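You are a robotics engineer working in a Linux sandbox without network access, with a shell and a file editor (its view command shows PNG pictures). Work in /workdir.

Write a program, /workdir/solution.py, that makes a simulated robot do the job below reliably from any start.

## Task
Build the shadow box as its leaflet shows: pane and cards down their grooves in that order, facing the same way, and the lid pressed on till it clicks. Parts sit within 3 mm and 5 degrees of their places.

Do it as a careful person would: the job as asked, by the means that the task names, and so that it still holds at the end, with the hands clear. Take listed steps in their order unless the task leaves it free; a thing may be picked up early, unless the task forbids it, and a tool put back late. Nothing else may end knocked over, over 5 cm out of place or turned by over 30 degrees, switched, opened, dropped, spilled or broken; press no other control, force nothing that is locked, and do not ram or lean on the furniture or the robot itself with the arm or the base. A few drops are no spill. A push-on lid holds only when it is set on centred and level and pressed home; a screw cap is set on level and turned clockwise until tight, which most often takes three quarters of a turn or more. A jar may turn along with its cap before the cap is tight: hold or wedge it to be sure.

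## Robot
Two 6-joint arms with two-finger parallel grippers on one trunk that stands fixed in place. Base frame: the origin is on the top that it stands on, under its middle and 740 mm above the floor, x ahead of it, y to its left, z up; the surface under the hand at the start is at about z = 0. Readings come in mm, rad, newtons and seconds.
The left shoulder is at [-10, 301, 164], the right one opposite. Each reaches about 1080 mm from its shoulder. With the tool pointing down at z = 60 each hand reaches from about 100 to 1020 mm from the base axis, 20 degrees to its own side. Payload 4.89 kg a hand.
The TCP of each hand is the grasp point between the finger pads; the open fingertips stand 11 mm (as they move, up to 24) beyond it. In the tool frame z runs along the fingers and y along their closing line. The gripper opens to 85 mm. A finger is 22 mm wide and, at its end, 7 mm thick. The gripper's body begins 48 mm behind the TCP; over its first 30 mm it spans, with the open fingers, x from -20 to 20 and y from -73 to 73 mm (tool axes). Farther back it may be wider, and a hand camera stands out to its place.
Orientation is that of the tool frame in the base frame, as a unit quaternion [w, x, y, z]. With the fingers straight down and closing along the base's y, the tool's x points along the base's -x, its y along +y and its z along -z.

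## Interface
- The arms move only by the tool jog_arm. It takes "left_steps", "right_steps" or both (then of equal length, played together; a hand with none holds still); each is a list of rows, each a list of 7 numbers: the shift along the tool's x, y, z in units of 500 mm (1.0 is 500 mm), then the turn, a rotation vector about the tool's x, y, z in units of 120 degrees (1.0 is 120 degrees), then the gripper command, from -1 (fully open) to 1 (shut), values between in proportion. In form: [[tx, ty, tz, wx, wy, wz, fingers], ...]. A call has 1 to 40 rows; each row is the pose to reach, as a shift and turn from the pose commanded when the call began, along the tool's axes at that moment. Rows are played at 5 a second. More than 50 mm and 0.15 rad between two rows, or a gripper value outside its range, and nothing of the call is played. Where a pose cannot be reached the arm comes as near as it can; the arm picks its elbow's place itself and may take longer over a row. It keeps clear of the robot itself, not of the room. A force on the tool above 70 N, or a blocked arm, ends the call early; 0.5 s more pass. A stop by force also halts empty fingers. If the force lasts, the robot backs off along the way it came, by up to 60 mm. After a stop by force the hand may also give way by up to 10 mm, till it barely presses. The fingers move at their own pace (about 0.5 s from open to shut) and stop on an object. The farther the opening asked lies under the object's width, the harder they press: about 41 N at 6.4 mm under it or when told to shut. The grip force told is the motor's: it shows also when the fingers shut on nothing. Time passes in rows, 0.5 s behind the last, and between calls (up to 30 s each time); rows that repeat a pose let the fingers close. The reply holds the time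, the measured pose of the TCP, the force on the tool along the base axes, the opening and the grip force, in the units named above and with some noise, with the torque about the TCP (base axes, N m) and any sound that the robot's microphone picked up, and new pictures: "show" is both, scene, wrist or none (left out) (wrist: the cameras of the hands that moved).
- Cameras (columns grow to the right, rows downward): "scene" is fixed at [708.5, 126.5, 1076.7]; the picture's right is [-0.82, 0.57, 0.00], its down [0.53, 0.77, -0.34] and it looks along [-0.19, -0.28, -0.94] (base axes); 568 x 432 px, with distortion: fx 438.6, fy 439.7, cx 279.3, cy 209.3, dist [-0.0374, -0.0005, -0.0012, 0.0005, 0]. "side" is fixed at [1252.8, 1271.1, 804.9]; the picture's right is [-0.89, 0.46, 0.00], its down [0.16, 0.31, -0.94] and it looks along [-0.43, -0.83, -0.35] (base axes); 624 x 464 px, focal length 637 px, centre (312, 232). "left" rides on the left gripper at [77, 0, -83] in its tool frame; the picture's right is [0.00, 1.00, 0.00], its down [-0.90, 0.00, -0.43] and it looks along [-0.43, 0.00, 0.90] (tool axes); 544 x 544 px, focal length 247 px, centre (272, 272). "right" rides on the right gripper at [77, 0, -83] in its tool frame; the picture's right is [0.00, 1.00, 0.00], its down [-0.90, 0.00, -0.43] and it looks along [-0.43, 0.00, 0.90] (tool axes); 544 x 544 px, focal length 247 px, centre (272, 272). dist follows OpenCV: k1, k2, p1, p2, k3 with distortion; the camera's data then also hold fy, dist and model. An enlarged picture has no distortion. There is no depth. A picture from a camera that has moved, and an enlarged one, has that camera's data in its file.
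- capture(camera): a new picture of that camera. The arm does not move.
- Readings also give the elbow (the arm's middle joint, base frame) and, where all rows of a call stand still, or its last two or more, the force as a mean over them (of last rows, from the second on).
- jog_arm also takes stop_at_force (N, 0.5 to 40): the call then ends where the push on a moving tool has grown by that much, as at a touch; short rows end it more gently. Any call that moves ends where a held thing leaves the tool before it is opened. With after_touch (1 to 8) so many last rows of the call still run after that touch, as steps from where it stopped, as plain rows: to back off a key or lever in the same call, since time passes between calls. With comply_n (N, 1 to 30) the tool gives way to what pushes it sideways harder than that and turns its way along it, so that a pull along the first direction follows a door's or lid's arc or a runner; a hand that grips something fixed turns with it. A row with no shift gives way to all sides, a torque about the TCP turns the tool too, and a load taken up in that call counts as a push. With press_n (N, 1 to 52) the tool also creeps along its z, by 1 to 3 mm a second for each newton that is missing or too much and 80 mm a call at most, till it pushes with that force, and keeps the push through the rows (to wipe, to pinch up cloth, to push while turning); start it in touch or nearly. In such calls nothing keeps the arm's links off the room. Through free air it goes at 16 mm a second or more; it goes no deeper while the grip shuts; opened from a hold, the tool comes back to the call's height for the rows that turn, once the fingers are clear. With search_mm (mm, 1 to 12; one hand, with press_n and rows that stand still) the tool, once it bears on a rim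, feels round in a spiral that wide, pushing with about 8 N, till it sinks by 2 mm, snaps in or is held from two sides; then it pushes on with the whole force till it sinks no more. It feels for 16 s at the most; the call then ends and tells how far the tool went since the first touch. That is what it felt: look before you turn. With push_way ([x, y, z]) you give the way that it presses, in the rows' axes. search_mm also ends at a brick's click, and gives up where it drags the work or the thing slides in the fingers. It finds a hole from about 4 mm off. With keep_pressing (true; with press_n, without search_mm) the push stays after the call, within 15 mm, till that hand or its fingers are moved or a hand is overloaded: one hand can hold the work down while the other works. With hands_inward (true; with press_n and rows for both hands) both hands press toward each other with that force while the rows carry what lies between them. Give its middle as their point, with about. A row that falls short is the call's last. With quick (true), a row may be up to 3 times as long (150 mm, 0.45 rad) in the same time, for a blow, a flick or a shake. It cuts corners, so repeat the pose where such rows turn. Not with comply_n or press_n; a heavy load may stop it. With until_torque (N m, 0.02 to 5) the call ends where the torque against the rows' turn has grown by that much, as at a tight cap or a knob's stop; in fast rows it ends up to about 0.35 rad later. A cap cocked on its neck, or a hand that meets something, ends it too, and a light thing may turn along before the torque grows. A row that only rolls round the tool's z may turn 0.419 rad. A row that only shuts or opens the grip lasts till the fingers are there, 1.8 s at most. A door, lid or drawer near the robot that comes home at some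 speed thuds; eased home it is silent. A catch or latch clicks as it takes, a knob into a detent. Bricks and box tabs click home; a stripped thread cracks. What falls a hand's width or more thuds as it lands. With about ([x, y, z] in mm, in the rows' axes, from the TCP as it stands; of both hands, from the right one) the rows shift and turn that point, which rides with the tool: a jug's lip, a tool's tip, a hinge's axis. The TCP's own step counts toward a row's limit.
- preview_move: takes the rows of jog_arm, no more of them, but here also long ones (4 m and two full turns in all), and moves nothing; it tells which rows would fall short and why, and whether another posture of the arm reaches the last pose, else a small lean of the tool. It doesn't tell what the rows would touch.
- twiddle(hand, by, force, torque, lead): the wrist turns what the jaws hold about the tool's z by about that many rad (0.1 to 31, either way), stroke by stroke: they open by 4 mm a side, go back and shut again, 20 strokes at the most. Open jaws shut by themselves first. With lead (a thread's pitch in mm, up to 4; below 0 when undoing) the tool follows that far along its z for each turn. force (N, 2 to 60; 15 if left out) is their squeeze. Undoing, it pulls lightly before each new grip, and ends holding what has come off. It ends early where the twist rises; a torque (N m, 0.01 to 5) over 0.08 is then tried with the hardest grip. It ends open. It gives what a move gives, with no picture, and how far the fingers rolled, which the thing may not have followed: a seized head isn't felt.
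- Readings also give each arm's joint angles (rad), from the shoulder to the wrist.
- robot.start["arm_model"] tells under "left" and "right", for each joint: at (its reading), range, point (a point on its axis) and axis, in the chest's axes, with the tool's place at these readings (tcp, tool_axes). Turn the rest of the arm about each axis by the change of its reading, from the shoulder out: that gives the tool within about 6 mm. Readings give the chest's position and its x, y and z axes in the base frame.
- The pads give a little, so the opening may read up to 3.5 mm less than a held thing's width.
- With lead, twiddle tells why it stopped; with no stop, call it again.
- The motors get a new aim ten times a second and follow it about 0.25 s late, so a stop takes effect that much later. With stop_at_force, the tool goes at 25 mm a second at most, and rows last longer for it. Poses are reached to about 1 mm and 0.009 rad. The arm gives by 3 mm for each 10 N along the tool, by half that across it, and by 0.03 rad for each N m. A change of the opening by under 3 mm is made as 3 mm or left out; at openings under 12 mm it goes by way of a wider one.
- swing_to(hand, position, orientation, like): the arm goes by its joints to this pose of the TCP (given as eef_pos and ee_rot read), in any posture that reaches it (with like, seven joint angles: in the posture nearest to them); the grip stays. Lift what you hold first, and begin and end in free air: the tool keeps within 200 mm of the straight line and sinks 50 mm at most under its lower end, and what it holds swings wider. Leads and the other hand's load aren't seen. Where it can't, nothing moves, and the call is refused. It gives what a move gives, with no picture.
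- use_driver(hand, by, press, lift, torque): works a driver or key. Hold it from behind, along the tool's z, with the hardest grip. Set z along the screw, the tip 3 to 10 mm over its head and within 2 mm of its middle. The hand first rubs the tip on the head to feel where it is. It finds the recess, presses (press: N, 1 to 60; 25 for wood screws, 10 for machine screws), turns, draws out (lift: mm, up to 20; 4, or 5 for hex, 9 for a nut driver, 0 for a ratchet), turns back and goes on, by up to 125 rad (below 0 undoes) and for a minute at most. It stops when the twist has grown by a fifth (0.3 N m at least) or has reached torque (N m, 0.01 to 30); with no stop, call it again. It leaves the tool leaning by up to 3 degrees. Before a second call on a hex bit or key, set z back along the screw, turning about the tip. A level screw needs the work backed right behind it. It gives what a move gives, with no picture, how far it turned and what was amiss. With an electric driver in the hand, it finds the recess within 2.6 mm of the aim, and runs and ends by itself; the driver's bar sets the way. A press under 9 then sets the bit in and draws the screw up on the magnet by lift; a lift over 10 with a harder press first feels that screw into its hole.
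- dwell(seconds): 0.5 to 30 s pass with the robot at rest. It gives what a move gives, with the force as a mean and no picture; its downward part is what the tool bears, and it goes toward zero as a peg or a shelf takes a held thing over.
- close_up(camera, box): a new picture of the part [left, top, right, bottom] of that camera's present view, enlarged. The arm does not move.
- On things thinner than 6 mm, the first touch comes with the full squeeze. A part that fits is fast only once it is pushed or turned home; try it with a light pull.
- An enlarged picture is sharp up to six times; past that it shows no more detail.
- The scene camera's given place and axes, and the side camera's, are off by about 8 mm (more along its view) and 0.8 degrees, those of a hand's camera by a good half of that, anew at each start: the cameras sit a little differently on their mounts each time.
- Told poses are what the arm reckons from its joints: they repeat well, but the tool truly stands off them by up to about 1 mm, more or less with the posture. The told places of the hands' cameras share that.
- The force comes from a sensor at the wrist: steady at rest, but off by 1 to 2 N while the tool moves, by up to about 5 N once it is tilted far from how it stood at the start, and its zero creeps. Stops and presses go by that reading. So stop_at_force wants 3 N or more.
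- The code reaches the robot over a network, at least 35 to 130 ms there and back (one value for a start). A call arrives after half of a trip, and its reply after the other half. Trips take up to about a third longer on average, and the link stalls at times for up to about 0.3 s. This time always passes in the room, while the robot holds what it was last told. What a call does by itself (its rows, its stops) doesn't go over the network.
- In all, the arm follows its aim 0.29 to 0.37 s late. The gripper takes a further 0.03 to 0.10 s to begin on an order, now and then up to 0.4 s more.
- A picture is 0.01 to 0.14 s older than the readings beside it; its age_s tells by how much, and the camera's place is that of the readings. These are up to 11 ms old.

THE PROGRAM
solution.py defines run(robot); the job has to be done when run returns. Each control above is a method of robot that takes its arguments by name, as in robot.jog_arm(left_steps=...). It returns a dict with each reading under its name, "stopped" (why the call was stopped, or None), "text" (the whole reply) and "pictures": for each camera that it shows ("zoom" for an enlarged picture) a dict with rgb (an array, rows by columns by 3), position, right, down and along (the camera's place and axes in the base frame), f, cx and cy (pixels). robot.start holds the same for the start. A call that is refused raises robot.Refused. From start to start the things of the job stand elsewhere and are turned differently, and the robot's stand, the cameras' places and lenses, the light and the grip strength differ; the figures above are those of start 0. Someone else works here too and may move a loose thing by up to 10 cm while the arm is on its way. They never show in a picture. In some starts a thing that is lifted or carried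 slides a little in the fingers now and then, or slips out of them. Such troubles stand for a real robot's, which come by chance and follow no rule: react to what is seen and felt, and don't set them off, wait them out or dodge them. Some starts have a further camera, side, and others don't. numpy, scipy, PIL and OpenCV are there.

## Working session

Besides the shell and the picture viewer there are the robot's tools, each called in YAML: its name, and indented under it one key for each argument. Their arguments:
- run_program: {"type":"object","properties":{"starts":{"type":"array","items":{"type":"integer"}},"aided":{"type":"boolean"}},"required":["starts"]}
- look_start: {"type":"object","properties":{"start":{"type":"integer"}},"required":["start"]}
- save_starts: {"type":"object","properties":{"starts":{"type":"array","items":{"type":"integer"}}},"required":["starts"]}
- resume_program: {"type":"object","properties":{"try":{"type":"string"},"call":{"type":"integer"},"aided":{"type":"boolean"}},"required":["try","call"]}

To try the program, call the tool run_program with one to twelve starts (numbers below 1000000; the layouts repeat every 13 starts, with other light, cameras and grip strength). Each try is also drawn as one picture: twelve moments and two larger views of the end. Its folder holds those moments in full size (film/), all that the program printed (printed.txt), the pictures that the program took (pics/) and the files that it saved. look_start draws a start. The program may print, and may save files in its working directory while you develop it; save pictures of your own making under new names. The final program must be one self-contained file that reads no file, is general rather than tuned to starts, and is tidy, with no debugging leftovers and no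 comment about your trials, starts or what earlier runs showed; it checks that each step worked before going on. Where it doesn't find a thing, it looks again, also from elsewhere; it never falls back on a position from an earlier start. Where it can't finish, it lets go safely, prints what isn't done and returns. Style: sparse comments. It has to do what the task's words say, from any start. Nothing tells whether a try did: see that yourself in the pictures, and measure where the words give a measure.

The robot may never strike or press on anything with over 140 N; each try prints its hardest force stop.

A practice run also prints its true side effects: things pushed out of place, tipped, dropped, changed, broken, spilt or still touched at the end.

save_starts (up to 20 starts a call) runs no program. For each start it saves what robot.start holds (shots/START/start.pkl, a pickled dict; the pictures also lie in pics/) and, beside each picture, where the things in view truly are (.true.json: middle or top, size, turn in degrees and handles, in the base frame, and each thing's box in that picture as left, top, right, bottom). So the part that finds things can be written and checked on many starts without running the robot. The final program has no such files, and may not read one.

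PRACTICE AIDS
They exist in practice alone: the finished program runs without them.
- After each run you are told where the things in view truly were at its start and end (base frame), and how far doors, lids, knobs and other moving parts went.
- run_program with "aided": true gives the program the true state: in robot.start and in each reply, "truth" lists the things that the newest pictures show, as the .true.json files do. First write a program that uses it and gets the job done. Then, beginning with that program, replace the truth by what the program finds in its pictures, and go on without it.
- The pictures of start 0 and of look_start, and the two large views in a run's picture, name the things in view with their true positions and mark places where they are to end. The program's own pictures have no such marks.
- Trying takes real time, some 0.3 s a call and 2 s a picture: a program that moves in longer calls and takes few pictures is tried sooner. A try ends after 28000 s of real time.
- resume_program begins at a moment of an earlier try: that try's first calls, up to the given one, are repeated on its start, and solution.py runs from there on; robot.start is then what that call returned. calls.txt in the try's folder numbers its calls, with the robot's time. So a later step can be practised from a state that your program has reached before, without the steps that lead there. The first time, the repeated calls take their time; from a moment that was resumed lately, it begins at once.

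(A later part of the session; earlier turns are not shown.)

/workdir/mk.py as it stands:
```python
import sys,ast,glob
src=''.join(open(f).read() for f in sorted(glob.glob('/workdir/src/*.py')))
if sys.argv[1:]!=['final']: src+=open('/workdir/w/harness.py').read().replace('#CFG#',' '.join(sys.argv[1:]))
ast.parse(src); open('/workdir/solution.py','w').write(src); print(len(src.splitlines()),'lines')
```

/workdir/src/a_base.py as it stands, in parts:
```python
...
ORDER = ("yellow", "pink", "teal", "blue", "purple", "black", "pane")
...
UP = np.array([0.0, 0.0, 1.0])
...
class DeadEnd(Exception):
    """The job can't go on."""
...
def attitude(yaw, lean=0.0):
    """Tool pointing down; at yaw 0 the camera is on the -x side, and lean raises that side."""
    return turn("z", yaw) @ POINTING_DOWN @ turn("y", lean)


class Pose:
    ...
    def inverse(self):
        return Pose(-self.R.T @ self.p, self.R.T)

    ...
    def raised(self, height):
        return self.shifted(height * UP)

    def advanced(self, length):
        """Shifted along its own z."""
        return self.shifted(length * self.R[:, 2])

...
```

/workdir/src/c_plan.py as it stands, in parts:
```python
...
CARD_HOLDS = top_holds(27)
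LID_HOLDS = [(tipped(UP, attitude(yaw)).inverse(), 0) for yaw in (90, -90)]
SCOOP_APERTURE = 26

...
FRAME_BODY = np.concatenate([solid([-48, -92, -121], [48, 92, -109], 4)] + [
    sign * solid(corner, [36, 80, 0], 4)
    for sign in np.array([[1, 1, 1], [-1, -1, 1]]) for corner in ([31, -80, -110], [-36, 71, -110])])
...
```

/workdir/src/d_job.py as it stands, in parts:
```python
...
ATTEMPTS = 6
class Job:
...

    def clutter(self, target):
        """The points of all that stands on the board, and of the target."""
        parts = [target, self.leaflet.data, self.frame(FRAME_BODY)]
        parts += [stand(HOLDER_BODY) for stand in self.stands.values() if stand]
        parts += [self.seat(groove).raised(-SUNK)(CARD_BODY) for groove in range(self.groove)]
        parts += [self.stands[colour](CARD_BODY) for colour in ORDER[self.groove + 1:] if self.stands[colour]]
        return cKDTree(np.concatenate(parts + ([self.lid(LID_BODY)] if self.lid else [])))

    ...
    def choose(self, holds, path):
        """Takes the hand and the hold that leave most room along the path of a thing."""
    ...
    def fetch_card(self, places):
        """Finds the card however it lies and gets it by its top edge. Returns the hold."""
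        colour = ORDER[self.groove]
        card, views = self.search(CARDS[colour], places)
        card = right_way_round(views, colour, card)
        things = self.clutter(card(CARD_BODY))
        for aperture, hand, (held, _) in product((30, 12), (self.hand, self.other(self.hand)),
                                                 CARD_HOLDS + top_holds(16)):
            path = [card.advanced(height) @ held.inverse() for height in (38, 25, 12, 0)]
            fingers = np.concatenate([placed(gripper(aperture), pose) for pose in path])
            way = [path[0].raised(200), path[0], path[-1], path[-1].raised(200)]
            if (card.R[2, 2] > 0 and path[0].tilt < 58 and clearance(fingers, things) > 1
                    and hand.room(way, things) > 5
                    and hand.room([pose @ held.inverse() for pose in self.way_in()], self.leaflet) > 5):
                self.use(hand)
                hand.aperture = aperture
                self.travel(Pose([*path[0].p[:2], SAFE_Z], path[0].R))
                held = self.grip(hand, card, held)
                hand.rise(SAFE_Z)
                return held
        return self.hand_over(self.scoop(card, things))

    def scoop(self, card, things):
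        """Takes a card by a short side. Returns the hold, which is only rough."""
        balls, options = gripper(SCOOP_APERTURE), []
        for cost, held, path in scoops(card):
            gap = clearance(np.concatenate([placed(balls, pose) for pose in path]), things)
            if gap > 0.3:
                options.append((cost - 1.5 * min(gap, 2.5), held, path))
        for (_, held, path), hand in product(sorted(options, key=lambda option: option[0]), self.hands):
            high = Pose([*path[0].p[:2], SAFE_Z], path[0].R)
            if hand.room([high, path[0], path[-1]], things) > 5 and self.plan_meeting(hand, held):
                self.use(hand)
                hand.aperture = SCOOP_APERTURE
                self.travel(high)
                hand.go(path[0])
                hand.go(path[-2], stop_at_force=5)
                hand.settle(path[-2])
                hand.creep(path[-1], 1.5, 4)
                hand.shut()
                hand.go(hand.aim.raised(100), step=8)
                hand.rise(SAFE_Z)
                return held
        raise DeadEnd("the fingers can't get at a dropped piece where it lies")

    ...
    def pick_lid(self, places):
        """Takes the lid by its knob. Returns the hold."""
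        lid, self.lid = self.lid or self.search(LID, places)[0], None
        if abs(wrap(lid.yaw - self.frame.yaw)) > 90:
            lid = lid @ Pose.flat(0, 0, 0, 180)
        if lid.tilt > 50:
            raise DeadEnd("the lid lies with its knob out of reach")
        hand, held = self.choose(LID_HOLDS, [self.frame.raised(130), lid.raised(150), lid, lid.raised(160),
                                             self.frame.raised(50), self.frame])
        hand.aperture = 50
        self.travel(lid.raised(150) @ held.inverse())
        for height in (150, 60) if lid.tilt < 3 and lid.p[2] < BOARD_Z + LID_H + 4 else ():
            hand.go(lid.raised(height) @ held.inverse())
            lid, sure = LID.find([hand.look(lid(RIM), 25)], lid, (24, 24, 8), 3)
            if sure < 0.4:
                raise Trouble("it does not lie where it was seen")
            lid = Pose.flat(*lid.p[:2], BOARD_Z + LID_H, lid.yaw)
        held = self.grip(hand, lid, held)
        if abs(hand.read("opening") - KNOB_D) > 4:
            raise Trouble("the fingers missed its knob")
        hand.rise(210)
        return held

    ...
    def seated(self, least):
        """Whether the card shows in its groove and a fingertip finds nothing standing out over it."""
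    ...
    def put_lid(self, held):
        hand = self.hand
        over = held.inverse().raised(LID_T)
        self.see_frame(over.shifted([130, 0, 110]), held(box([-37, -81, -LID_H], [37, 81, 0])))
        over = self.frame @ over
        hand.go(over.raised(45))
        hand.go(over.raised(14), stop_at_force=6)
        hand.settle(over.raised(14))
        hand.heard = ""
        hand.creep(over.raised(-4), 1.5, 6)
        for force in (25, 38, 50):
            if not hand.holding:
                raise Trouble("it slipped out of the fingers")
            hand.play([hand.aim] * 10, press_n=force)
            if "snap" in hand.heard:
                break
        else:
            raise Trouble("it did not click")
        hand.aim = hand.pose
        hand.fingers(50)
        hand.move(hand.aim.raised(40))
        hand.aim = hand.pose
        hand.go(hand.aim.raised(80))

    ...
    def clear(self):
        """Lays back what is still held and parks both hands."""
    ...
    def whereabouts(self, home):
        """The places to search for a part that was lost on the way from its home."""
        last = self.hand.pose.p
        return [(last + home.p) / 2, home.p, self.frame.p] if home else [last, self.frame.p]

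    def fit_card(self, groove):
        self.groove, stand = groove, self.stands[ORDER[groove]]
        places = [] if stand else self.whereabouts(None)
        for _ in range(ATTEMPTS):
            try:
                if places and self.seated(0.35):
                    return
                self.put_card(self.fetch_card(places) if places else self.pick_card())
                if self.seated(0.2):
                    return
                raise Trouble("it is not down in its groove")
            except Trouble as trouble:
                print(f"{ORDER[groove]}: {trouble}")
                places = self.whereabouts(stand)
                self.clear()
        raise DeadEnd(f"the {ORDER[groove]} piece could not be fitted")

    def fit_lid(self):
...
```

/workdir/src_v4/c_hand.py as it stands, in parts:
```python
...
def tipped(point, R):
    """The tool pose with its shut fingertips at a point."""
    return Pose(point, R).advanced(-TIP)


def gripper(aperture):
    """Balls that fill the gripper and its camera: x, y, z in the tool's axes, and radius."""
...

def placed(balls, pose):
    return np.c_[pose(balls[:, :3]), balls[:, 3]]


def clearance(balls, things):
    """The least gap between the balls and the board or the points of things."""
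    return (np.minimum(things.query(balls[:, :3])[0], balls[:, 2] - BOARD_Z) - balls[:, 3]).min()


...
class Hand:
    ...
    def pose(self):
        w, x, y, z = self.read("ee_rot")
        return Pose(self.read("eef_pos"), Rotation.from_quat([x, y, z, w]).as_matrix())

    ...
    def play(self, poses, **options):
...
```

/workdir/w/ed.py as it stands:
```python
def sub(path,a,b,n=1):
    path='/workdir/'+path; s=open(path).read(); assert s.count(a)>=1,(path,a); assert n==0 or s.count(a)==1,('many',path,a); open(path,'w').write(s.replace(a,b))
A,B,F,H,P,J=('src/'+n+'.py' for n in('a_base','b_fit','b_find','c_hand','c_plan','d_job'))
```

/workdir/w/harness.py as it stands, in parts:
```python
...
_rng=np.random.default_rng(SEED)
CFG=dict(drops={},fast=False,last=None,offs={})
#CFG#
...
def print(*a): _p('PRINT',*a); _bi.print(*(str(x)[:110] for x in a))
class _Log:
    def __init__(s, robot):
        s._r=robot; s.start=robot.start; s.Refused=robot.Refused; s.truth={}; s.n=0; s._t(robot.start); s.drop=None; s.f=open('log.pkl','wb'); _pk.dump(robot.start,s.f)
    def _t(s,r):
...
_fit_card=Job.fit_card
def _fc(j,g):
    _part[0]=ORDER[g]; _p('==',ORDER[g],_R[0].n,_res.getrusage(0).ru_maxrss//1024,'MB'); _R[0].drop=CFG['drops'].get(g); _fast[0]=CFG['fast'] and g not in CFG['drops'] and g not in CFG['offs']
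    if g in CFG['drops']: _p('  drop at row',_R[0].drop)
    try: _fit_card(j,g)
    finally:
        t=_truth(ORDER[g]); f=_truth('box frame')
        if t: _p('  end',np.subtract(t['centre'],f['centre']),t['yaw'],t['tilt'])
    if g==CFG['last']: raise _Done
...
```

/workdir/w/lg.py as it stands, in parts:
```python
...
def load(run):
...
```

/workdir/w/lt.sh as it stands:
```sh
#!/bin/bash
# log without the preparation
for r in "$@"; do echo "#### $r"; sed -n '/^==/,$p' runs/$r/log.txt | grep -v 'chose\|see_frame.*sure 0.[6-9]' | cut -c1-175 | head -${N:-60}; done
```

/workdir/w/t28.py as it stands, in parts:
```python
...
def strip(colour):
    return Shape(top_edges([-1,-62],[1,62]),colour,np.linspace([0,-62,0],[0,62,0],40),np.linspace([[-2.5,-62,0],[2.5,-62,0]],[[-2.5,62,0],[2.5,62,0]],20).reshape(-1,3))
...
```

```bash
cd /workdir; N=150 w/lt.sh 014_start129; N=20 w/lt.sh 014_start132
```

```text
#### 014_start129
== yellow 41 349 MB
  51 grip right off [-1.  0. -0.] tilt 1 tip [ -0.2   0.3 -26.9] tool z [-0.01, -0.18, -0.98] grip 18.6 2.2
  56 slide right off [  0.1  -0.8 -25.7] tilt 1 tip [ -0.2   0.3 -26.9] tool z [0.0, -0.18, -0.98] grip 18.8 2.2
  end [-27.   0.   3.] 90.0 0
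== pink 64 349 MB
  drop at row 20
  66 pick_card pink [381.5 133.4 108.9] -0.9 sure 0.76 err [ 0.4  0.4 -0.1] 0.1 tilt 0
  69 grip right off [-0.4 -0.4  0. ] tilt 0 tip [  0.2  -0.1 -26.8] tool z [-0.0, -0.18, -0.98] grip 18.2 1.4
   [stop] 70 stopped in row 6 (right hand): the held thing left the tool; the commanded pose is now the [380.7, 137.0, 205.2] [-0.5, -0.1, -0.1] [0.04, -0.06, 0.01]
PRINT pink: the right arm did not get through: stopped in row 6 (right hand): the held thing left the tool; the commanded pose is now the measured one
  strip 0.0
  89 hunt pink [381.5 132.  109.1] -1.3 sure 0.41 err [0.4 0.9 0.1] -0.3 tilt 0
  96 hunt pink [381.2 131.8 109. ] -1.3 sure 0.66 err [ 0.1  0.9 -0. ] -0.3 tilt 0
  lies n [1.0, -0.02, -0.0] up [0.0, -0.0, 1.0] corners [109. 109.   9.   9.]
  101 grip left off [-0.1 -0.9  0. ] tilt 0 tip [  0.1   0.5 -27.5] tool z [-0.0, 0.17, -0.98] grip 18.1 1.4
   [stop] 103 let go by the harness [381.7, 127.6, 329.6] [-1.1, 0.3, -0.6] [-0.06, -0.15, -0.01]
PRINT pink: the left arm did not get through: let go by the harness
  strip 0.0
  120 hunt pink [281.1 126.    1.4] 178.6 sure 0.55 err [ 0.2  0.2 -0.1] 0.6 tilt 105
  127 hunt pink [280.9 126.    0.7] 178.6 sure 0.57 err [ 0.   0.2 -1. ] 0.6 tilt 105
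  lies n [-0.27, 0.01, 0.96] up [-0.96, 0.04, -0.27] corners [-1. -0. 27. 26.]
   [moved] 132 shadow box frame [445.0, -100.0, 70.0] [444.0, -103.0, 70.0] 90.0 0
   [moved] 132 white rimmed pane [583.0, 130.0, 59.0] [579.0, 127.0, 59.0] 89.0 2
   [moved] 132 black scenery card [506.0, -309.0, 59.0] [506.0, -312.0, 59.0] 89.0 2
   [moved] 132 purple scenery card [483.0, 132.0, 59.0] [479.0, 128.0, 59.0] 89.0 1
   [moved] 132 blue scenery card [584.0, -310.0, 59.0] [585.0, -313.0, 59.0] 89.0 0
   [moved] 132 teal scenery card [424.0, -308.0, 59.0] [425.0, -311.0, 59.0] 89.0 0
   [moved] 132 yellow scenery card [418.0, -100.0, 73.0] [417.0, -103.0, 73.0] 90.0 0
   [moved] 132 shadow box lid [614.0, -38.0, 26.0] [613.0, -41.0, 26.0] 89.0 0
   [moved] 132 shadow box board [478.0, -88.0, 13.0] [477.0, -92.0, 13.0] 89.0 0
  shut 132 left [369.9 197.8  42.2] [-0.01, -0.68, -0.73] F [1.1 4.7 0.8] open 5.0
  134 scooped left off [-3.2 -6.  -2.9] tilt 115 tip [  0.   60.3 -90.4] tool z [-0.01, -0.68, -0.73] grip 19.1 2.2
  139 hunt pink [482.4 -50.  291.1] 0.8 sure 0.84 err [ 0.4 -0.2  1. ] -2.2 tilt 61
  shut 144 right [482.3 -41.9 296.4] [0.01, 0.66, -0.75] F [ 2.  -0.1  2.2] open 1.4
  144 grip right off [-0.4  0.2 -1. ] tilt 61 tip [  0.    0.4 -27.1] tool z [0.01, 0.66, -0.75] grip 18.7 1.4
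  150 slide right off [ 0.2 -0.6 -0.6] tilt 0 tip [  0.    0.4 -27.1] tool z [0.0, -0.34, -0.94] grip 18.0 1.4
  strip 0.75
  end [-18.  -1.   3.] 90.0 0
== teal 159 455 MB
  161 pick_card teal [ 424.7 -311.   108.5] -0.7 sure 0.75 err [-0.3  0.  -0.5] 0.3 tilt 0
  164 grip right off [ 0.4 -0.  -0. ] tilt 0 tip [  0.1  -0.2 -26.8] tool z [0.0, -0.17, -0.98] grip 17.7 1.4
  offset (0, -3.0, 0, 0)
  168 slide right off [0.6 2.9 0.5] tilt 0 tip [  0.1   2.8 -26.8] tool z [0.0, -0.17, -0.99] grip 18.4 1.4
   [stop] 169 stopped in row 15 (right hand): the force on the tool changed by as much as was asked; the [435.7, -96.1, 226.5] [0.1, -0.1, 0.6] [0.06, 0.0, -0.01]
  174 slide right off [-0.   3.2 -0.3] tilt 0 tip [  0.1   2.8 -26.8] tool z [0.0, -0.17, -0.99] grip 18.6 1.4
   [stop] 175 stopped in row 15 (right hand): the force on the tool changed by as much as was asked; the [436.3, -94.5, 226.1] [-0.1, 0.2, 0.4] [0.03, -0.03, 0.01]
  179 slide right off [ 0.4  3.3 -0.2] tilt 0 tip [  0.1   2.8 -26.8] tool z [0.0, -0.18, -0.98] grip 18.1 1.4
  strip 0.92
  end [-9.  0.  3.] 90.0 0
== blue 188 455 MB
  199 grip left off [-0.  0. -0.] tilt 1 tip [  0.   24.8 -27. ] tool z [-0.01, -0.34, -0.94] grip 18.5 1.4
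  202 slide left off [ 0.2 -0.9 -0.7] tilt 0 tip [  0.   24.8 -27. ] tool z [-0.0, -0.34, -0.94] grip 18.2 1.4
  end [ 0. -1.  3.] 90.0 0
== purple 210 455 MB
  214 grip left off [ 0.  1. -0.] tilt 0 tip [ -0.2   0.3 -26.5] tool z [-0.0, -0.17, -0.99] grip 17.9 1.4
  219 slide left off [ 0.2  0.5 -0.4] tilt 0 tip [ -0.2   0.3 -26.5] tool z [-0.0, -0.17, -0.99] grip 19.0 1.4
  end [9. 1. 3.] 90.0 0
== black 227 455 MB
  drop at row 19
  229 pick_card black [ 503.7 -312.8  107.4] -0.9 sure 0.85 err [-0.4 -0.8 -1.6] 0.1 tilt 0
  232 grip left off [ 0.5  0.8 -0. ] tilt 0 tip [  0.    0.4 -26.9] tool z [-0.01, -0.34, -0.94] grip 18.5 1.4
   [stop] 237 let go by the harness [461.5, -95.2, 238.5] [0.5, -0.7, 0.5] [0.15, 0.09, -0.07]
PRINT black: it slipped out of the fingers
  strip 0.64
  end [17. -1.  3.] 90.0 0
== pane 251 455 MB
  255 grip left off [-0.  0.  0.] tilt 0 tip [  0.1  -0.  -27. ] tool z [0.0, 0.17, -0.98] grip 18.8 2.2
   [stop] 256 stopped in row 6 (left hand): the held thing left the tool; the commanded pose is now the  [579.8, 122.9, 204.2] [-1.4, 0.9, 0.4] [-0.16, -0.19, -0.01]
PRINT pane: the left arm did not get through: stopped in row 6 (left hand): the held thing left the tool; the commanded pose is now the measured one
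  strip 0.25
  274 hunt pane [579.7 126.3 109.4] -1.0 sure 0.39 err [-0.4 -0.4  0.4] -0.0 tilt 0
  281 hunt pane [579.8 126.5 109. ] -1.2 sure 0.55 err [-0.2 -0.6  0. ] -0.2 tilt 0
  lies n [1.0, -0.02, -0.0] up [0.0, 0.0, 1.0] corners [109. 109.   9.   9.]
  285 grip left off [ 0.2  0.6 -0. ] tilt 0 tip [ -0.   -0.3 -26.8] tool z [0.0, 0.17, -0.99] grip 18.8 2.2
  295 slide left off [1.  1.1 0.6] tilt 0 tip [ -0.   -0.3 -26.8] tool z [0.01, 0.17, -0.99] grip 18.8 2.2
  strip 0.53
  end [27.  1.  3.] 90.0 0
== lid 304
  307 pick_lid box lid [612.9 -41.5  21.1] -1.6 sure 0.85 err [-0.1 -0.5 -0.4] -0.6 tilt 0
  309 pick_lid box lid [612.8 -41.6  21. ] -1.6 sure 0.80 err [-0.2 -0.6 -0.5] -0.6 tilt 0
  312 grip left off [0.2 0.6 0.5] tilt 0 tip [-0.  -0.1  1.1] tool z [-0.0, 0.0, -1.0] grip 24.7 22.0
   [stop] 317 let go by the harness [463.6, -103.0, 213.8] [-0.8, 0.2, 0.4] [-0.02, -0.11, 0.01]
PRINT lid: the left arm did not get through: let go by the harness
  334 hunt box lid [ 526.6 -102.9   25.6] -0.4 sure 0.56 err [0.2 0.1 1. ] -0.4 tilt 8
  341 hunt box lid [ 526.9 -102.9   25.9] -0.4 sure 0.64 err [0.5 0.1 1.3] -0.4 tilt 8
   [moved] 345 shadow box frame [445.0, -103.0, 70.0] [439.0, -104.0, 70.0] 89.0 0
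   [moved] 345 white rimmed pane [472.0, -102.0, 73.0] [467.0, -102.0, 73.0] 89.0 0
   [moved] 345 black scenery card [462.0, -104.0, 73.0] [457.0, -104.0, 73.0] 89.0 0
   [moved] 345 purple scenery card [454.0, -102.0, 73.0] [448.0, -102.0, 73.0] 89.0 0
   [moved] 345 blue scenery card [445.0, -104.0, 73.0] [439.0, -104.0, 73.0] 90.0 0
   [moved] 345 teal scenery card [436.0, -103.0, 73.0] [431.0, -103.0, 73.0] 89.0 0
   [moved] 345 pink scenery card [427.0, -104.0, 73.0] [421.0, -104.0, 73.0] 89.0 0
   [moved] 345 yellow scenery card [418.0, -103.0, 73.0] [412.0, -103.0, 73.0] 89.0 0
   [stop] 345 stopped in row 4 (left hand): the force on the tool changed by as much as was asked; the c [530.8, -102.1, 56.9] [-0.8, 0.7, 0.4] [-0.11, -0.12, 0.01]
PRINT lid: the left arm did not get through: stopped in row 4 (left hand): the force on the tool changed by as much as was asked; the commanded pose now lies on the row's line
  362 hunt box lid [ 525.4 -102.7   25.3] -1.4 sure 0.58 err [-0.1  0.3  0.8] -0.4 tilt 7
  369 hunt box lid [ 525.4 -102.6   25.3] -1.4 sure 0.58 err [-0.   0.4  0.7] -0.4 tilt 7
   [moved] 373 white rimmed pane [467.0, -102.0, 73.0] [464.0, -103.0, 73.0] 89.0 0
   [moved] 373 teal scenery card [431.0, -103.0, 73.0] [428.0, -103.0, 73.0] 89.0 0
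   [stop] 373 stopped in row 3 (left hand): the force on the tool changed by as much as was asked; the c [528.9, -104.2, 64.9] [-1.1, 0.3, 0.5] [-0.04, -0.16, 0.0]
PRINT lid: the left arm did not get through: stopped in row 3 (left hand): the force on the tool changed by as much as was asked; the commanded pose now lies on the row's line
  390 hunt box lid [ 524.2 -102.7   21.8] -1.1 sure 0.57 err [0.2 0.3 0.3] -0.1 tilt 0
  397 hunt box lid [ 524.1 -103.    22.1] -1.1 sure 0.65 err [0.1 0.  0.6] -0.1 tilt 0
  401 pick_lid box lid [ 524.  -103.2   20.9] -1.3 sure 0.85 err [ 0.  -0.2 -0.6] -0.3 tilt 0
  403 pick_lid box lid [ 523.6 -103.3   21.1] -1.3 sure 0.84 err [-0.4 -0.3 -0.4] -0.3 tilt 0
PRINT lid: the left arm did not get through: it fell short
  421 hunt box lid [ 524.2 -102.9   21.5] -1.1 sure 0.54 err [0.2 0.1 0. ] -0.1 tilt 0
  428 hunt box lid [ 524.1 -103.    21.7] -1.1 sure 0.62 err [ 0.1 -0.   0.2] -0.1 tilt 0
  432 pick_lid box lid [ 524.1 -103.    21. ] -1.3 sure 0.86 err [ 0.1  0.  -0.5] -0.3 tilt 0
  434 pick_lid box lid [ 523.8 -103.2   21. ] -1.3 sure 0.83 err [-0.2 -0.2 -0.5] -0.3 tilt 0
PRINT lid: the left arm did not get through: it fell short
  452 hunt box lid [ 523.8 -102.9   22. ] -1.0 sure 0.54 err [-0.2  0.1  0.5] -0.0 tilt 0
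  459 hunt box lid [ 524.1 -102.9   21.9] -1.1 sure 0.69 err [0.1 0.1 0.4] -0.1 tilt 0
  463 pick_lid box lid [ 523.9 -103.4   21.4] -1.3 sure 0.82 err [-0.1 -0.4 -0.1] -0.3 tilt 0
  465 pick_lid box lid [ 523.5 -103.2   20.9] -1.3 sure 0.84 err [-0.5 -0.2 -0.6] -0.3 tilt 0
PRINT lid: the left arm did not get through: it fell short
PRINT Not done: lid. Stopped because the lid could not be fitted.
END 483 455 MB
#### 014_start132
== yellow 28 355 MB
  drop at row 17
  31 pick_card yellow [ 343.6 -342.1  108.4] 0.0 sure 0.79 err [-0.  -0.1 -0.6] 0.0 tilt 2
  38 grip left off [0.2 0.1 0. ] tilt 0 tip [  0.   -0.1 -26.9] tool z [-0.0, -0.17, -0.98] grip 37.3 2.0
   [stop] 41 let go by the harness [418.1, -96.3, 272.8] [-0.3, -0.9, 0.3] [0.13, -0.07, 0.0]
PRINT yellow: the left arm did not get through: let go by the harness
  strip 0.0
  60 hunt yellow [ 393.9 -148.1   10.4] -169.3 sure 0.63 err [-0.1  0.2  0.8] 10.7 tilt 90
  67 hunt yellow [ 394.2 -148.1   10.7] -7.0 sure 0.83 err [0.2 0.3 0.4] -7.0 tilt 90
  lies n [-0.01, 0.0, 1.0] up [-1.0, -0.01, -0.01] corners [ 9.  9. 10. 10.]
  end [-101.  -49.  -60.] 90.0 90
PRINT Not done: yellow, pink, teal, blue, purple, black, pane, lid. Stopped because the fingers can't get at a dropped piece where it lies.
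END 75 392 MB
```

View /workdir/runs/014_start129/film.png

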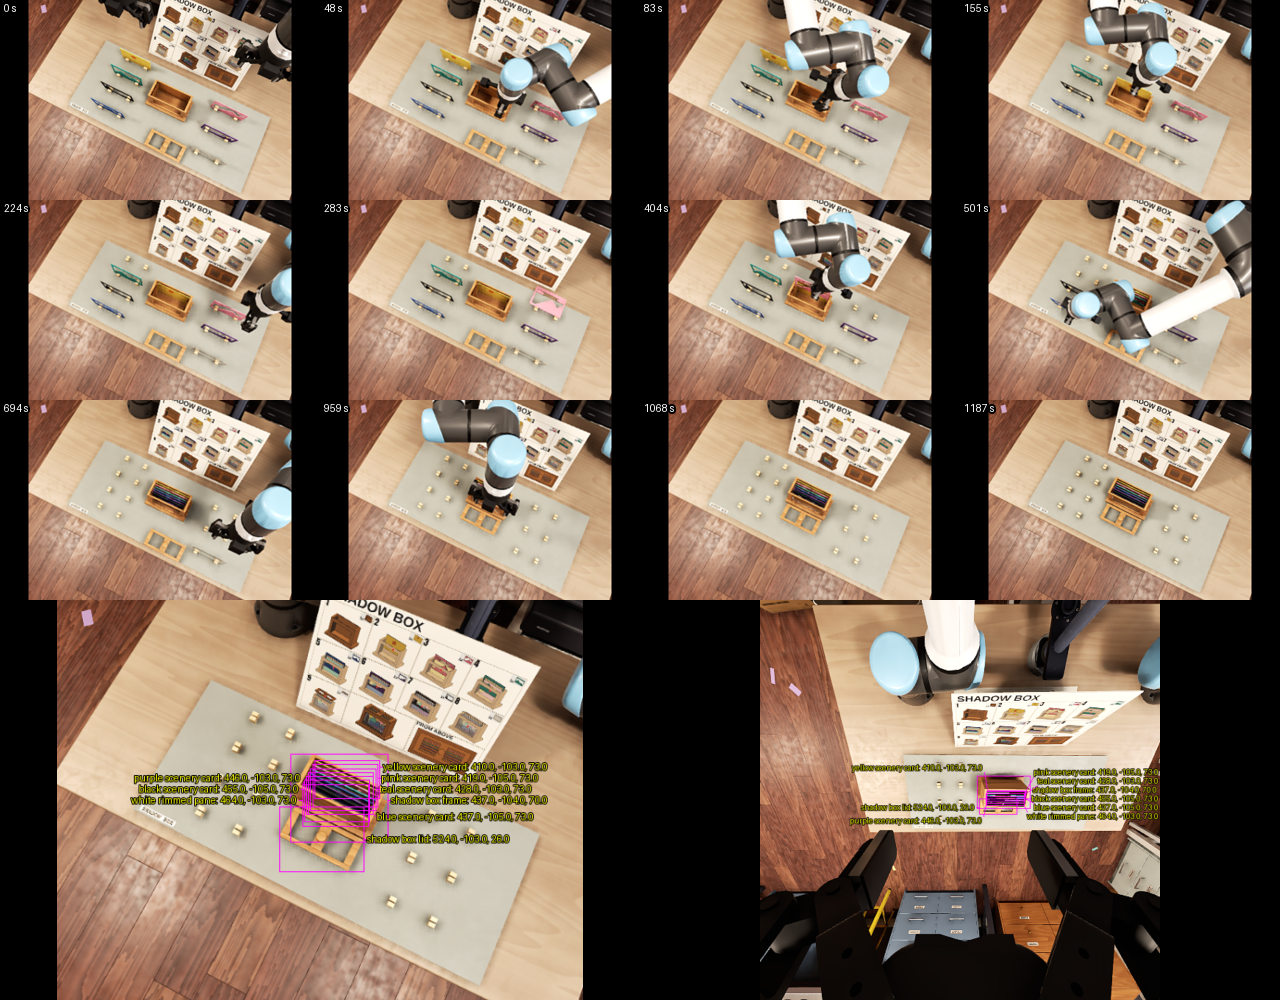

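```bash
cd /workdir && grep -H "moved" runs/01[0-4]_*/log.txt | python3 -c "
import sys,re,numpy as np
for l in sys.stdin:
    m=re.findall(r'\[([-\d., ]+)\]',l)
    if len(m)>=2:
        a,b=[np.array(eval(x)) for x in m[:2]]
        if np.linalg.norm(a-b)>12: print(l.strip()[:170])
" | head -40; grep -H "left the tool" runs/01[0-4]_*/log.txt | grep stop\] | cut -c1-200; for r in 130 131 133; do N=200 w/lt.sh 014_start$r | grep -v "grip\|slide" ; done
```

```text
runs/011_start114/log.txt:   [moved] 40 yellow scenery card [426.0, 96.0, 144.0] [443.0, 94.0, 143.0] 104.0 42
runs/011_start114/log.txt:   [moved] 49 yellow scenery card [443.0, 94.0, 143.0] [458.0, 91.0, 141.0] 99.0 45
runs/011_start114/log.txt:   [moved] 74 yellow scenery card [465.0, 91.0, 140.0] [446.0, 93.0, 140.0] 56.0 49
runs/011_start114/log.txt:   [moved] 169 shadow box lid [587.0, 111.0, 26.0] [576.0, 35.0, 26.0] 91.0 0
runs/011_start115/log.txt:   [moved] 96 blue scenery card [546.0, -160.0, 55.0] [557.0, -160.0, 26.0] 90.0 90
runs/011_start121/log.txt:   [moved] 59 teal scenery card [426.0, -176.0, 59.0] [424.0, -194.0, 59.0] 90.0 2
runs/011_start123/log.txt:   [moved] 51 yellow scenery card [387.0, -190.0, 46.0] [399.0, -192.0, 23.0] 90.0 75
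runs/012_start127/log.txt:   [moved] 7 shadow box frame [445.0, 100.0, 70.0] [382.0, 132.0, 70.0] 90.0 0
runs/011_start114/log.txt:   [stop] 194 stopped in row 10 (right hand): the held thing left the tool; the commanded [577.1, 34.7, 205.4] [-0.1, 0.3, -0.3] [-0.03, -0.03, -0.04]
runs/011_start120/log.txt:   [stop] 70 stopped in row 6 (right hand): the held thing left the tool; the commanded  [579.4, -115.7, 217.4] [0.4, 0.2, -0.1] [-0.04, 0.05, -0.01]
runs/011_start120/log.txt:   [stop] 84 stopped in row 8 (right hand): the held thing left the tool; the commanded  [470.7, 315.2, 240.2] [-0.2, 1.1, 0.0] [-0.17, -0.02, -0.02]
runs/013_start128/log.txt:   [stop] 148 stopped in row 8 (right hand): the held thing left the tool; the commanded pose is now the [376.8, 276.7, 243.4] [0.5, -0.4, 0.6] [0.04, 0.07, 0.03]
runs/014_start129/log.txt:   [stop] 70 stopped in row 6 (right hand): the held thing left the tool; the commanded pose is now the [380.7, 137.0, 205.2] [-0.5, -0.1, -0.1] [0.04, -0.06, 0.01]
runs/014_start129/log.txt:   [stop] 256 stopped in row 6 (left hand): the held thing left the tool; the commanded pose is now the  [579.8, 122.9, 204.2] [-1.4, 0.9, 0.4] [-0.16, -0.19, -0.01]
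#### 014_start130
== yellow 28 357 MB
  end [-27.   0.   3.] 90.0 0
== pink 44 357 MB
  end [-18.   0.   3.] 90.0 0
== teal 66 357 MB
  drop at row 14
  68 pick_card teal [ 430.1 -274.9  107.5] 0.6 sure 0.72 err [ 0.1 -0.9 -1.5] -0.4 tilt 0
   [stop] 74 let go by the harness [435.5, -72.0, 270.2] [-0.5, -1.0, 0.3] [0.14, -0.09, 0.02]
PRINT teal: the right arm did not get through: let go by the harness
  strip 0.0
  93 hunt teal [ 434.2 -203.5   24.7] 0.8 sure 0.47 err [ 0.3 -0.5 -0.3] -0.2 tilt 1
  100 hunt teal [ 434.2 -204.7   22.7] 0.8 sure 0.45 err [ 0.3 -0.1 -2.4] -0.2 tilt 1
  lies n [1.0, 0.01, -0.0] up [0.0, 0.02, 1.0] corners [125. 122.  22.  25.]
  strip 0.89
  end [-9.  0.  3.] 90.0 0
== blue 117 398 MB
  120 pick_card blue [ 589.7 -273.2  108.5] 0.6 sure 0.67 err [ 1.  -0.2 -0.5] -0.4 tilt 0
  offset (0, 3.0, 0, 0)
   [stop] 128 stopped in row 15 (right hand): the force on the tool changed by as much as was asked; the [444.8, -49.0, 225.8] [-0.8, -0.5, 0.9] [0.17, -0.13, 0.02]
  strip 0.9
  end [ 0. -1.  3.] 90.0 0
== purple 141 398 MB
  end [9. 0. 3.] 90.0 0
== black 156 398 MB
  end [18.  1.  3.] 90.0 0
== pane 171 398 MB
  drop at row 10
   [stop] 173 let go by the harness [301.1, -209.6, 535.6] [-1.1, 0.0, 0.0] [-0.01, -0.16, -0.03]
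PRINT pane: the right arm did not get through: let go by the harness
  strip 0.03
  191 hunt pane [578.2 167.4  11.5] 1.0 sure 0.31 err [1.6 0.1 2.4] -0.0 tilt 2
  197 hunt pane [578.9 166.4  12.5] 0.6 sure 0.45 err [ 1.2 -0.5  3.5] -0.4 tilt 2
  lies n [1.0, 0.01, 0.02] up [-0.02, 0.0, 1.0] corners [111. 111.  11.  11.]
  strip 0.45
  end [26.  0.  3.] 90.0 0
== lid 214
   [stop] 216 let go by the harness [320.0, -195.2, 509.1] [-1.2, -0.7, -0.3] [0.09, -0.18, -0.01]
PRINT lid: the right arm did not get through: let go by the harness
  231 hunt box lid [598.5 -94.   19. ] 32.3 sure 0.56 err [ 0.5  0.  -2.5] 0.3 tilt 0
  238 hunt box lid [597.9 -94.   19.8] 32.3 sure 0.71 err [-0.1 -0.  -1.7] 0.3 tilt 0
  242 pick_lid box lid [597.9 -93.8  21.4] 32.4 sure 0.74 err [-0.1  0.2 -0.1] 0.4 tilt 0
  244 pick_lid box lid [598.4 -93.5  21.4] 32.5 sure 0.75 err [ 0.4  0.5 -0.1] 0.5 tilt 0
   [stop] 255 stopped in row 12 (left hand): the force on the tool changed by as much as was asked; the  [444.8, -50.9, 162.8] [-0.3, 1.1, 1.3] [-0.09, 0.02, 0.01]
   [heard] 256 snap
  260 lid_is_on box lid [445.1 -50.3 136.6] -0.1 sure 0.83 err [ 0.1 -0.3  0.1] -0.1 tilt 0
END 269 418 MB
#### 014_start131
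== yellow 28 355 MB
  end [-27.   0.   3.] 90.0 0
== pink 49 355 MB
  end [-18.   0.   3.] 90.0 0
== teal 70 355 MB
  drop at row 14
  72 pick_card teal [ 419.4 -270.1  107.8] 0.1 sure 0.76 err [-0.6 -0.1 -1.2] 0.1 tilt 0
   [stop] 80 let go by the harness [435.1, -54.8, 271.1] [0.0, -0.6, 1.1] [0.1, -0.02, 0.0]
PRINT teal: the right arm did not get through: let go by the harness
  strip 0.0
  99 hunt teal [ 429.5 -245.5  112.3] 0.6 sure 0.61 err [-0.2  0.5 -0.2] 0.6 tilt 67
  106 hunt teal [ 429.4 -245.8  112.1] 0.5 sure 0.73 err [-0.1  0.3 -0.4] 0.5 tilt 67
  lies n [1.0, 0.01, -0.01] up [0.01, -0.92, 0.39] corners [ 48. 177. 138.   9.]
  122 hunt teal [478.7 -26.4 311.9] 0.3 sure 0.72 err [-0.5 -0.3 -0.2] 0.3 tilt 33
  shut 125 right [478.6 -28.2 306.8] [-0.01, 0.68, -0.73] F [ 1.9  0.7 -0.8] open 1.6
  strip 0.84
  end [-9. -2.  3.] 90.0 0
== blue 142 448 MB
  145 pick_card blue [ 580.1 -270.5  108.2] 0.0 sure 0.86 err [ 0.  -0.5 -0.8] 0.0 tilt 0
  offset (0, -3.0, 0, 0)
   [stop] 155 stopped in row 16 (left hand): the force on the tool changed by as much as was asked; the  [444.8, -39.3, 225.0] [0.8, 1.4, 1.0] [-0.2, 0.09, -0.05]
   [stop] 161 stopped in row 15 (left hand): the force on the tool changed by as much as was asked; the  [445.3, -37.6, 225.9] [0.6, 1.1, 2.1] [-0.06, 0.09, -0.04]
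  strip 0.91
  end [0. 1. 3.] 90.0 0
== purple 174 448 MB
  end [ 9. -1.  3.] 90.0 0
== black 193 448 MB
  end [18.  0.  3.] 90.0 0
== pane 214 448 MB
  drop at row 20
  216 pick_card pane [573.  169.7 108.6] -0.0 sure 0.73 err [ 0.5 -0.3 -0.4] -0.0 tilt 2
   [stop] 224 let go by the harness [472.3, -46.1, 239.7] [-0.1, 1.6, 0.8] [-0.2, -0.03, 0.01]
PRINT pane: it slipped out of the fingers
  strip 0.48
  end [27.  1.  3.] 90.0 0
== lid 238
  241 pick_lid box lid [600.9 -54.2  22. ] 13.7 sure 0.78 err [-0.1 -0.2  0.5] -0.3 tilt 0
  243 pick_lid box lid [601.1 -54.2  21.6] 13.7 sure 0.79 err [ 0.1 -0.2  0.1] -0.3 tilt 0
   [stop] 248 let go by the harness [601.5, -54.3, 205.2] [-0.3, 0.6, 0.7] [-0.06, -0.02, 0.03]
PRINT lid: the left arm did not get through: let go by the harness
  265 hunt box lid [600.  -54.7  21. ] 13.5 sure 0.50 err [-1.   0.3 -0.5] 0.5 tilt 0
  272 hunt box lid [600.  -54.9  21.5] 13.5 sure 0.71 err [-1.   0.1 -0. ] 0.5 tilt 0
  276 pick_lid box lid [601.  -55.   22.1] 13.5 sure 0.80 err [-0.  -0.   0.6] 0.5 tilt 0
  278 pick_lid box lid [600.7 -54.7  21.7] 13.5 sure 0.80 err [-0.3  0.3  0.2] 0.5 tilt 0
   [stop] 288 stopped in row 12 (left hand): the force on the tool changed by as much as was asked; the  [445.3, -49.7, 162.5] [0.2, 0.4, 2.1] [-0.07, 0.01, 0.03]
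   [heard] 289 snap
  293 lid_is_on box lid [445.2 -50.3 136.4] -0.1 sure 0.83 err [ 0.2 -0.3 -0.1] -0.1 tilt 0
END 302 448 MB
#### 014_start133
== yellow 29 354 MB
  drop at row 11
  31 pick_card yellow [ 343.2 -120.4  108.3] -0.1 sure 0.81 err [ 0.7 -0.4 -0.6] -0.1 tilt 2
   [stop] 37 let go by the harness [372.4, -33.8, 263.5] [-0.1, 0.1, 0.1] [-0.02, -0.04, -0.01]
PRINT yellow: the left arm did not get through: let go by the harness
  strip 0.0
  56 hunt yellow [ 311.8 -121.7   27.6] 118.9 sure 0.78 err [-0.5 -0.8  1.8] -67.1 tilt 90
  63 hunt yellow [ 311.9 -121.9   27.1] 124.9 sure 0.88 err [-0.4 -1.   1.3] -61.1 tilt 90
  lies n [0.0, -0.0, -1.0] up [1.0, 0.1, 0.0] corners [29. 28. 28. 28.]
  shut 68 right [ 387.7 -186.3   42.3] [-0.25, 0.67, -0.7] F [0.5 0.7 5.8] open 11.6
  75 hunt yellow [480.2  35.6 302.5] -0.1 sure 0.83 err [0.3 0.1 0.3] -0.1 tilt 43
  shut 78 left [480.3  30.7 302.4] [0.01, -0.55, -0.83] F [ 0.3 -0.9 -0.3] open 2.0
  strip 0.81
  end [-26.   1.   3.] 90.0 0
== pink 94 461 MB
  end [-18.   0.   3.] 90.0 0
== teal 113 461 MB
  drop at row 19
  115 pick_card teal [ 424.9 -120.4  108.5] -0.1 sure 0.71 err [ 0.5 -0.4 -0.5] -0.1 tilt 3
   [stop] 123 let go by the harness [436.7, 95.5, 240.2] [0.0, 0.4, 1.1] [-0.11, -0.03, 0.0]
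PRINT teal: it slipped out of the fingers
  strip 0.9
  end [-8.  1.  3.] 90.0 0
== blue 137 461 MB
  end [0. 0. 3.] 90.0 0
== purple 156 461 MB
  end [10.  0.  3.] 90.0 0
== black 177 461 MB
  179 pick_card black [ 503.4 -121.   108.2] -0.1 sure 0.69 err [ 0.9 -1.  -0.8] -0.1 tilt 2
  offset (0, 3.0, 0, 0)
   [stop] 193 stopped in row 16 (left hand): the force on the tool changed by as much as was asked; the  [463.6, 92.8, 225.3] [0.8, 0.6, 1.6] [-0.14, 0.1, 0.03]
  strip 0.66
  end [18.  0.  3.] 90.0 0
== pane 206 461 MB
  end [27.  0.  3.] 90.0 0
== lid 227
  230 pick_lid box lid [583.2 121.6  21.7] -7.2 sure 0.77 err [ 0.2 -0.4  0.2] -0.2 tilt 0
  232 pick_lid box lid [583.2 122.   21.4] -7.2 sure 0.78 err [ 0.2 -0.  -0.1] -0.2 tilt 0
   [stop] 238 let go by the harness [574.9, 100.2, 270.7] [0.3, 0.3, 0.8] [-0.05, 0.01, 0.0]
PRINT lid: the left arm did not get through: let go by the harness
  254 hunt box lid [575.4 104.   20.7] -1.5 sure 0.55 err [ 0.4  0.  -0.8] -0.5 tilt 0
  261 hunt box lid [575.4 104.   21.2] -1.5 sure 0.63 err [ 0.4 -0.  -0.3] -0.5 tilt 0
  264 pick_lid box lid [575.9 104.   21.6] -1.5 sure 0.77 err [0.9 0.  0.1] -0.5 tilt 0
  266 pick_lid box lid [575.4 104.6  21.8] -1.5 sure 0.76 err [0.4 0.6 0.3] -0.5 tilt 0
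   [stop] 279 stopped in row 12 (left hand): the force on the tool changed by as much as was asked; the  [445.3, 100.2, 163.2] [0.1, 0.0, 1.4] [0.03, -0.01, 0.02]
   [heard] 280 snap
  284 lid_is_on box lid [445.8  99.8 136.6] -0.1 sure 0.82 err [-0.2 -0.2  0.1] -0.1 tilt 0
END 293 461 MB
```

```bash
cd /workdir && python3 - <<'E'
import sys; sys.path.insert(0,'w')
from ed import *
sub(P,"""LID_HOLDS = [(tipped(UP, attitude(yaw)).inverse(), 0) for yaw in (90, -90)]
""","""LID_HOLDS = [(tipped((1 + 0.19 * lean) * UP, attitude(yaw, lean)).inverse(), lean)
             for yaw, lean in ((90, 0), (-90, 0), (0, 20), (45, 20), (-45, 20), (90, 20), (-90, 20))]
""")
sub(H,"""def placed(balls, pose):
    return np.c_[pose(balls[:, :3]), balls[:, 3]]
""","""def placed(balls, *poses):
    return np.concatenate([np.c_[pose(balls[:, :3]), balls[:, 3]] for pose in poses])
""")
sub(J,"""            fingers = np.concatenate([placed(gripper(aperture), pose) for pose in path])
            way""","""            way""")
sub(J,"clearance(fingers, things) > 1","clearance(placed(gripper(aperture), *path), things) > 1")
sub(J,"clearance(np.concatenate([placed(balls, pose) for pose in path]), things)","clearance(placed(balls, *path), things)")
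sub(J,"""        if lid.tilt > 50:
            raise DeadEnd("the lid lies with its knob out of reach")
        hand, held = self.choose(LID_HOLDS, [self.frame.raised(130), lid.raised(150), lid, lid.raised(160),
                                             self.frame.raised(50), self.frame])
        hand.aperture = 50
""","""        things, path = self.clutter(), [lid.advanced(height) for height in (60, 40, 20, 0)]
        holds = [(held, cost) for held, cost in LID_HOLDS
                 if clearance(placed(gripper(42), *(pose @ held.inverse() for pose in path)), things) > 3]
        if lid.tilt > 50 or not holds:
            raise DeadEnd("the lid lies with its knob out of reach")
        hand, held = self.choose(holds, [self.frame.raised(130), lid.raised(150), lid, lid.raised(160),
                                         self.frame.raised(50), self.frame])
        hand.aperture = 42
""")
sub(J,"""    def clutter(self, target):
        \"\"\"The points of all that stands on the board, and of the target.\"\"\"
        parts = [target, self.leaflet.data, self.frame(FRAME_BODY)]""","""    def clutter(self, *more):
        \"\"\"The points of all that stands on the board.\"\"\"
        parts = [*more, self.leaflet.data, self.frame(FRAME_BODY)]""")
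sub(J,"hand.play([hand.aim] * 10, press_n=force)","hand.play([hand.aim] * 10, press_n=force, push_way=(-hand.aim.R[2]).tolist())")
sub(J,"""        places = [] if stand else self.whereabouts(None)
        for _ in range(ATTEMPTS):
            try:
                if places and self.seated(0.35):
                    return
""","""        places, over_frame = [] if stand else self.whereabouts(None), False
        for _ in range(ATTEMPTS):
            try:
                if over_frame and self.seated(0.35):
                    return
""")
sub(J,"""                places = self.whereabouts(stand)
                self.clear()
""","""                places = self.whereabouts(stand)
                over_frame = np.linalg.norm((self.hand.pose.p - self.frame.p)[:2]) < 100
                self.clear()
""")
E
grep -n "def fit_card" -A22 src/d_job.py; grep -n "^2[0-9][0-9]\|^3[0-4][0-9]" runs/014_start129/calls.txt | sed -n '100,125p' | cut -c1-150
```

```text
413:    def fit_card(self, groove):
414-        self.groove, stand = groove, self.stands[ORDER[groove]]
415-        places, over_frame = [] if stand else self.whereabouts(None), False
416-        for _ in range(ATTEMPTS):
417-            try:
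418-                if over_frame and self.seated(0.35):
419-                    return
420-                self.put_card(self.fetch_card(places) if places else self.pick_card())
421-                if self.seated(0.2):
422-                    return
423-                raise Trouble("it is not down in its groove")
424-            except Trouble as trouble:
425-                print(f"{ORDER[groove]}: {trouble}")
426-                places = self.whereabouts(stand)
427-                over_frame = np.linalg.norm((self.hand.pose.p - self.frame.p)[:2]) < 100
428-                self.clear()
429-        raise DeadEnd(f"the {ORDER[groove]} piece could not be fitted")
430-
431-    def fit_lid(self):
432-        self.groove, home = len(ORDER), self.lid
433-        places = self.whereabouts(home)
434-        for _ in range(ATTEMPTS):
435-            try:
299:299 734.5 s jog_arm
300:300 736.1 s jog_arm
301:301 736.2 s close_up
302:302 737.9 s jog_arm
303:303 742.8 s jog_arm
304:304 744.8 s jog_arm
305:305 747.2 s jog_arm
306:306 748.2 s jog_arm
307:307 748.3 s close_up
308:308 750.7 s jog_arm
309:309 750.8 s close_up
310:310 752.5 s jog_arm
311:311 754.8 s jog_arm
312:312 756.7 s jog_arm
313:313 759.4 s jog_arm
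314:314 761.0 s jog_arm
315:315 761.1 s close_up
316:316 764.0 s jog_arm
317:317 765.8 s jog_arm
318:318 766.9 s jog_arm
319:319 768.0 s jog_arm
320:320 769.6 s jog_arm
321:321 771.1 s jog_arm
322:322 773.0 s jog_arm
323:323 777.8 s jog_arm
324:324 779.3 s jog_arm
```

```bash
cd /workdir && python3 - <<'E'
import sys; sys.path.insert(0,'w')
from ed import *
W='w/harness.py'
sub(W,"CFG=dict(drops={},fast=False,last=None,offs={})","CFG=dict(drops={},fast=False,last=None,offs={},first=0,yaws=None)")
sub(W,"""        s._r=robot; s.start=robot.start; s.Refused""","""        st=dict(robot.start)
        if CFG['first']:
            st['pictures']={c:robot.capture(camera=c)['pictures'][c] for c in('left','right')}
            if 'arm_model' not in st: st['arm_model']=_pk.load(open('/workdir/runs/014_start129/log.pkl','rb'))['arm_model']
        s._r=robot; s.start=st; s.Refused""")
sub(W,"_pk.dump(robot.start,s.f)","_pk.dump(st,s.f)")
sub(W,"""def _fc(j,g):
""","""_loc=Job.locate
Job.locate=lambda j,sh,*a: None if sh.colour in ORDER[:CFG['first']] else _loc(j,sh,*a)
def _fc(j,g):
    if g<CFG['first']: return
""")
E
python3 mk.py "CFG['first']=7"; sed -n '322,330p' runs/014_start129/calls.txt
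```

```text
1394 lines
322 773.0 s jog_arm
323 777.8 s jog_arm
324 779.3 s jog_arm
325 780.8 s jog_arm
326 782.0 s jog_arm
327 783.1 s jog_arm
328 788.0 s jog_arm
329 788.0 s close_up
330 793.0 s jog_arm
```

resume_program:
  try: "014_start129"
  call: 326
  aided: true

```text
start 129: the program ran to its end; ended at 924 s after 69 calls; force stops 0; side effects: none; picture: runs/015_start129/film.png
truly, at the start (base frame, mm): shadow box frame middle [445.0, -100.0, 70.0], turned 90.0 degrees; white rimmed pane middle [583.0, 130.0, 59.0], turned 89.0 degrees; black scenery card middle [506.0, -309.0, 59.0], turned 89.0 degrees; purple scenery card middle [483.0, 132.0, 59.0], turned 89.0 degrees; blue scenery card middle [584.0, -310.0, 59.0], turned 89.0 degrees; teal scenery card middle [424.0, -308.0, 59.0], turned 89.0 degrees; pink scenery card middle [381.0, 133.0, 59.0], turned 89.0 degrees; yellow scenery card middle [346.0, -306.0, 59.0], turned 89.0 degrees; shadow box lid middle [614.0, -38.0, 26.0], turned 88.0 degrees
truly, at the end (base frame, mm): shadow box frame middle [445.0, -103.0, 70.0], turned 90.0 degrees; white rimmed pane middle [472.0, -102.0, 73.0], turned 90.0 degrees; black scenery card middle [462.0, -104.0, 73.0], turned 90.0 degrees; purple scenery card middle [454.0, -102.0, 73.0], turned 90.0 degrees; blue scenery card middle [445.0, -104.0, 73.0], turned 90.0 degrees; teal scenery card middle [436.0, -103.0, 73.0], turned 90.0 degrees; pink scenery card middle [427.0, -104.0, 73.0], turned 90.0 degrees; yellow scenery card middle [418.0, -103.0, 73.0], turned 90.0 degrees; shadow box lid middle [445.0, -103.0, 141.0], turned 90.0 degrees
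```

```bash
cd /workdir && cat runs/015_start129/log.txt | cut -c1-200
```

```text
  5 locate box frame [452.7 -93.2 126.9] 0.3 sure 0.44 err [ 7.7  9.8 -3.1] 0.3 tilt 0
  mount [ -5.1  -4.5 -11.2] [-0.2 -0.5  0.2] [ 444.5 -103.6  129. ] -0.14 0.81
  mount [-1.7  3.3  2.8] [ 0.6  0.1 -0.1] [ 445.  -103.3  129.5] -0.04 0.9
  28 locate box lid [485.9 -41.   24. ] -84.9 sure 0.14 err [-41.1  62.   -0.5] -84.9 tilt 8
  32 locate box lid [ 524.9 -102.1   23.1] -0.6 sure 0.38 err [-2.1  0.9 -1.4] -0.6 tilt 8
== lid 32
  chose left 0 [ 8.2  0.  27.4] room 48
  36 pick_lid box lid [ 526.2 -103.7   21.7] -0.6 sure 0.54 err [-0.8 -0.7 -2.8] -0.6 tilt 8
  38 pick_lid box lid [ 526.5 -103.5   22.9] -0.5 sure 0.57 err [-0.5 -0.5 -1.6] -0.5 tilt 8
  47 grip left off [0.5 0.5 3.5] tilt 7 tip [ 0.1 -0.2  5.3] tool z [-0.35, -0.0, -0.94] grip 24.9 22.7
  50 see_frame box frame [ 444.3 -103.5  128. ] -0.2 sure 0.88 err [-0.7 -0.5 -2. ] -0.2 tilt 0
  52 slide left off [0.8 0.4 3.4] tilt 7 tip [ 0.1 -0.2  5.3] tool z [-0.35, -0.0, -0.94] grip 25.3 22.7
   [stop] 53 stopped in row 13 (left hand): the force on the tool changed by as much as was asked; the  [453.0, -103.7, 162.9] [-1.5, 1.1, 1.1] [-0.13, -0.26, 0.04]
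   [heard] 54 snap
  58 lid_is_on box lid [ 444.3 -103.9  136.2] -0.2 sure 0.87 err [-0.7 -0.9 -0.3] -0.2 tilt 0
END 67 270 MB
```

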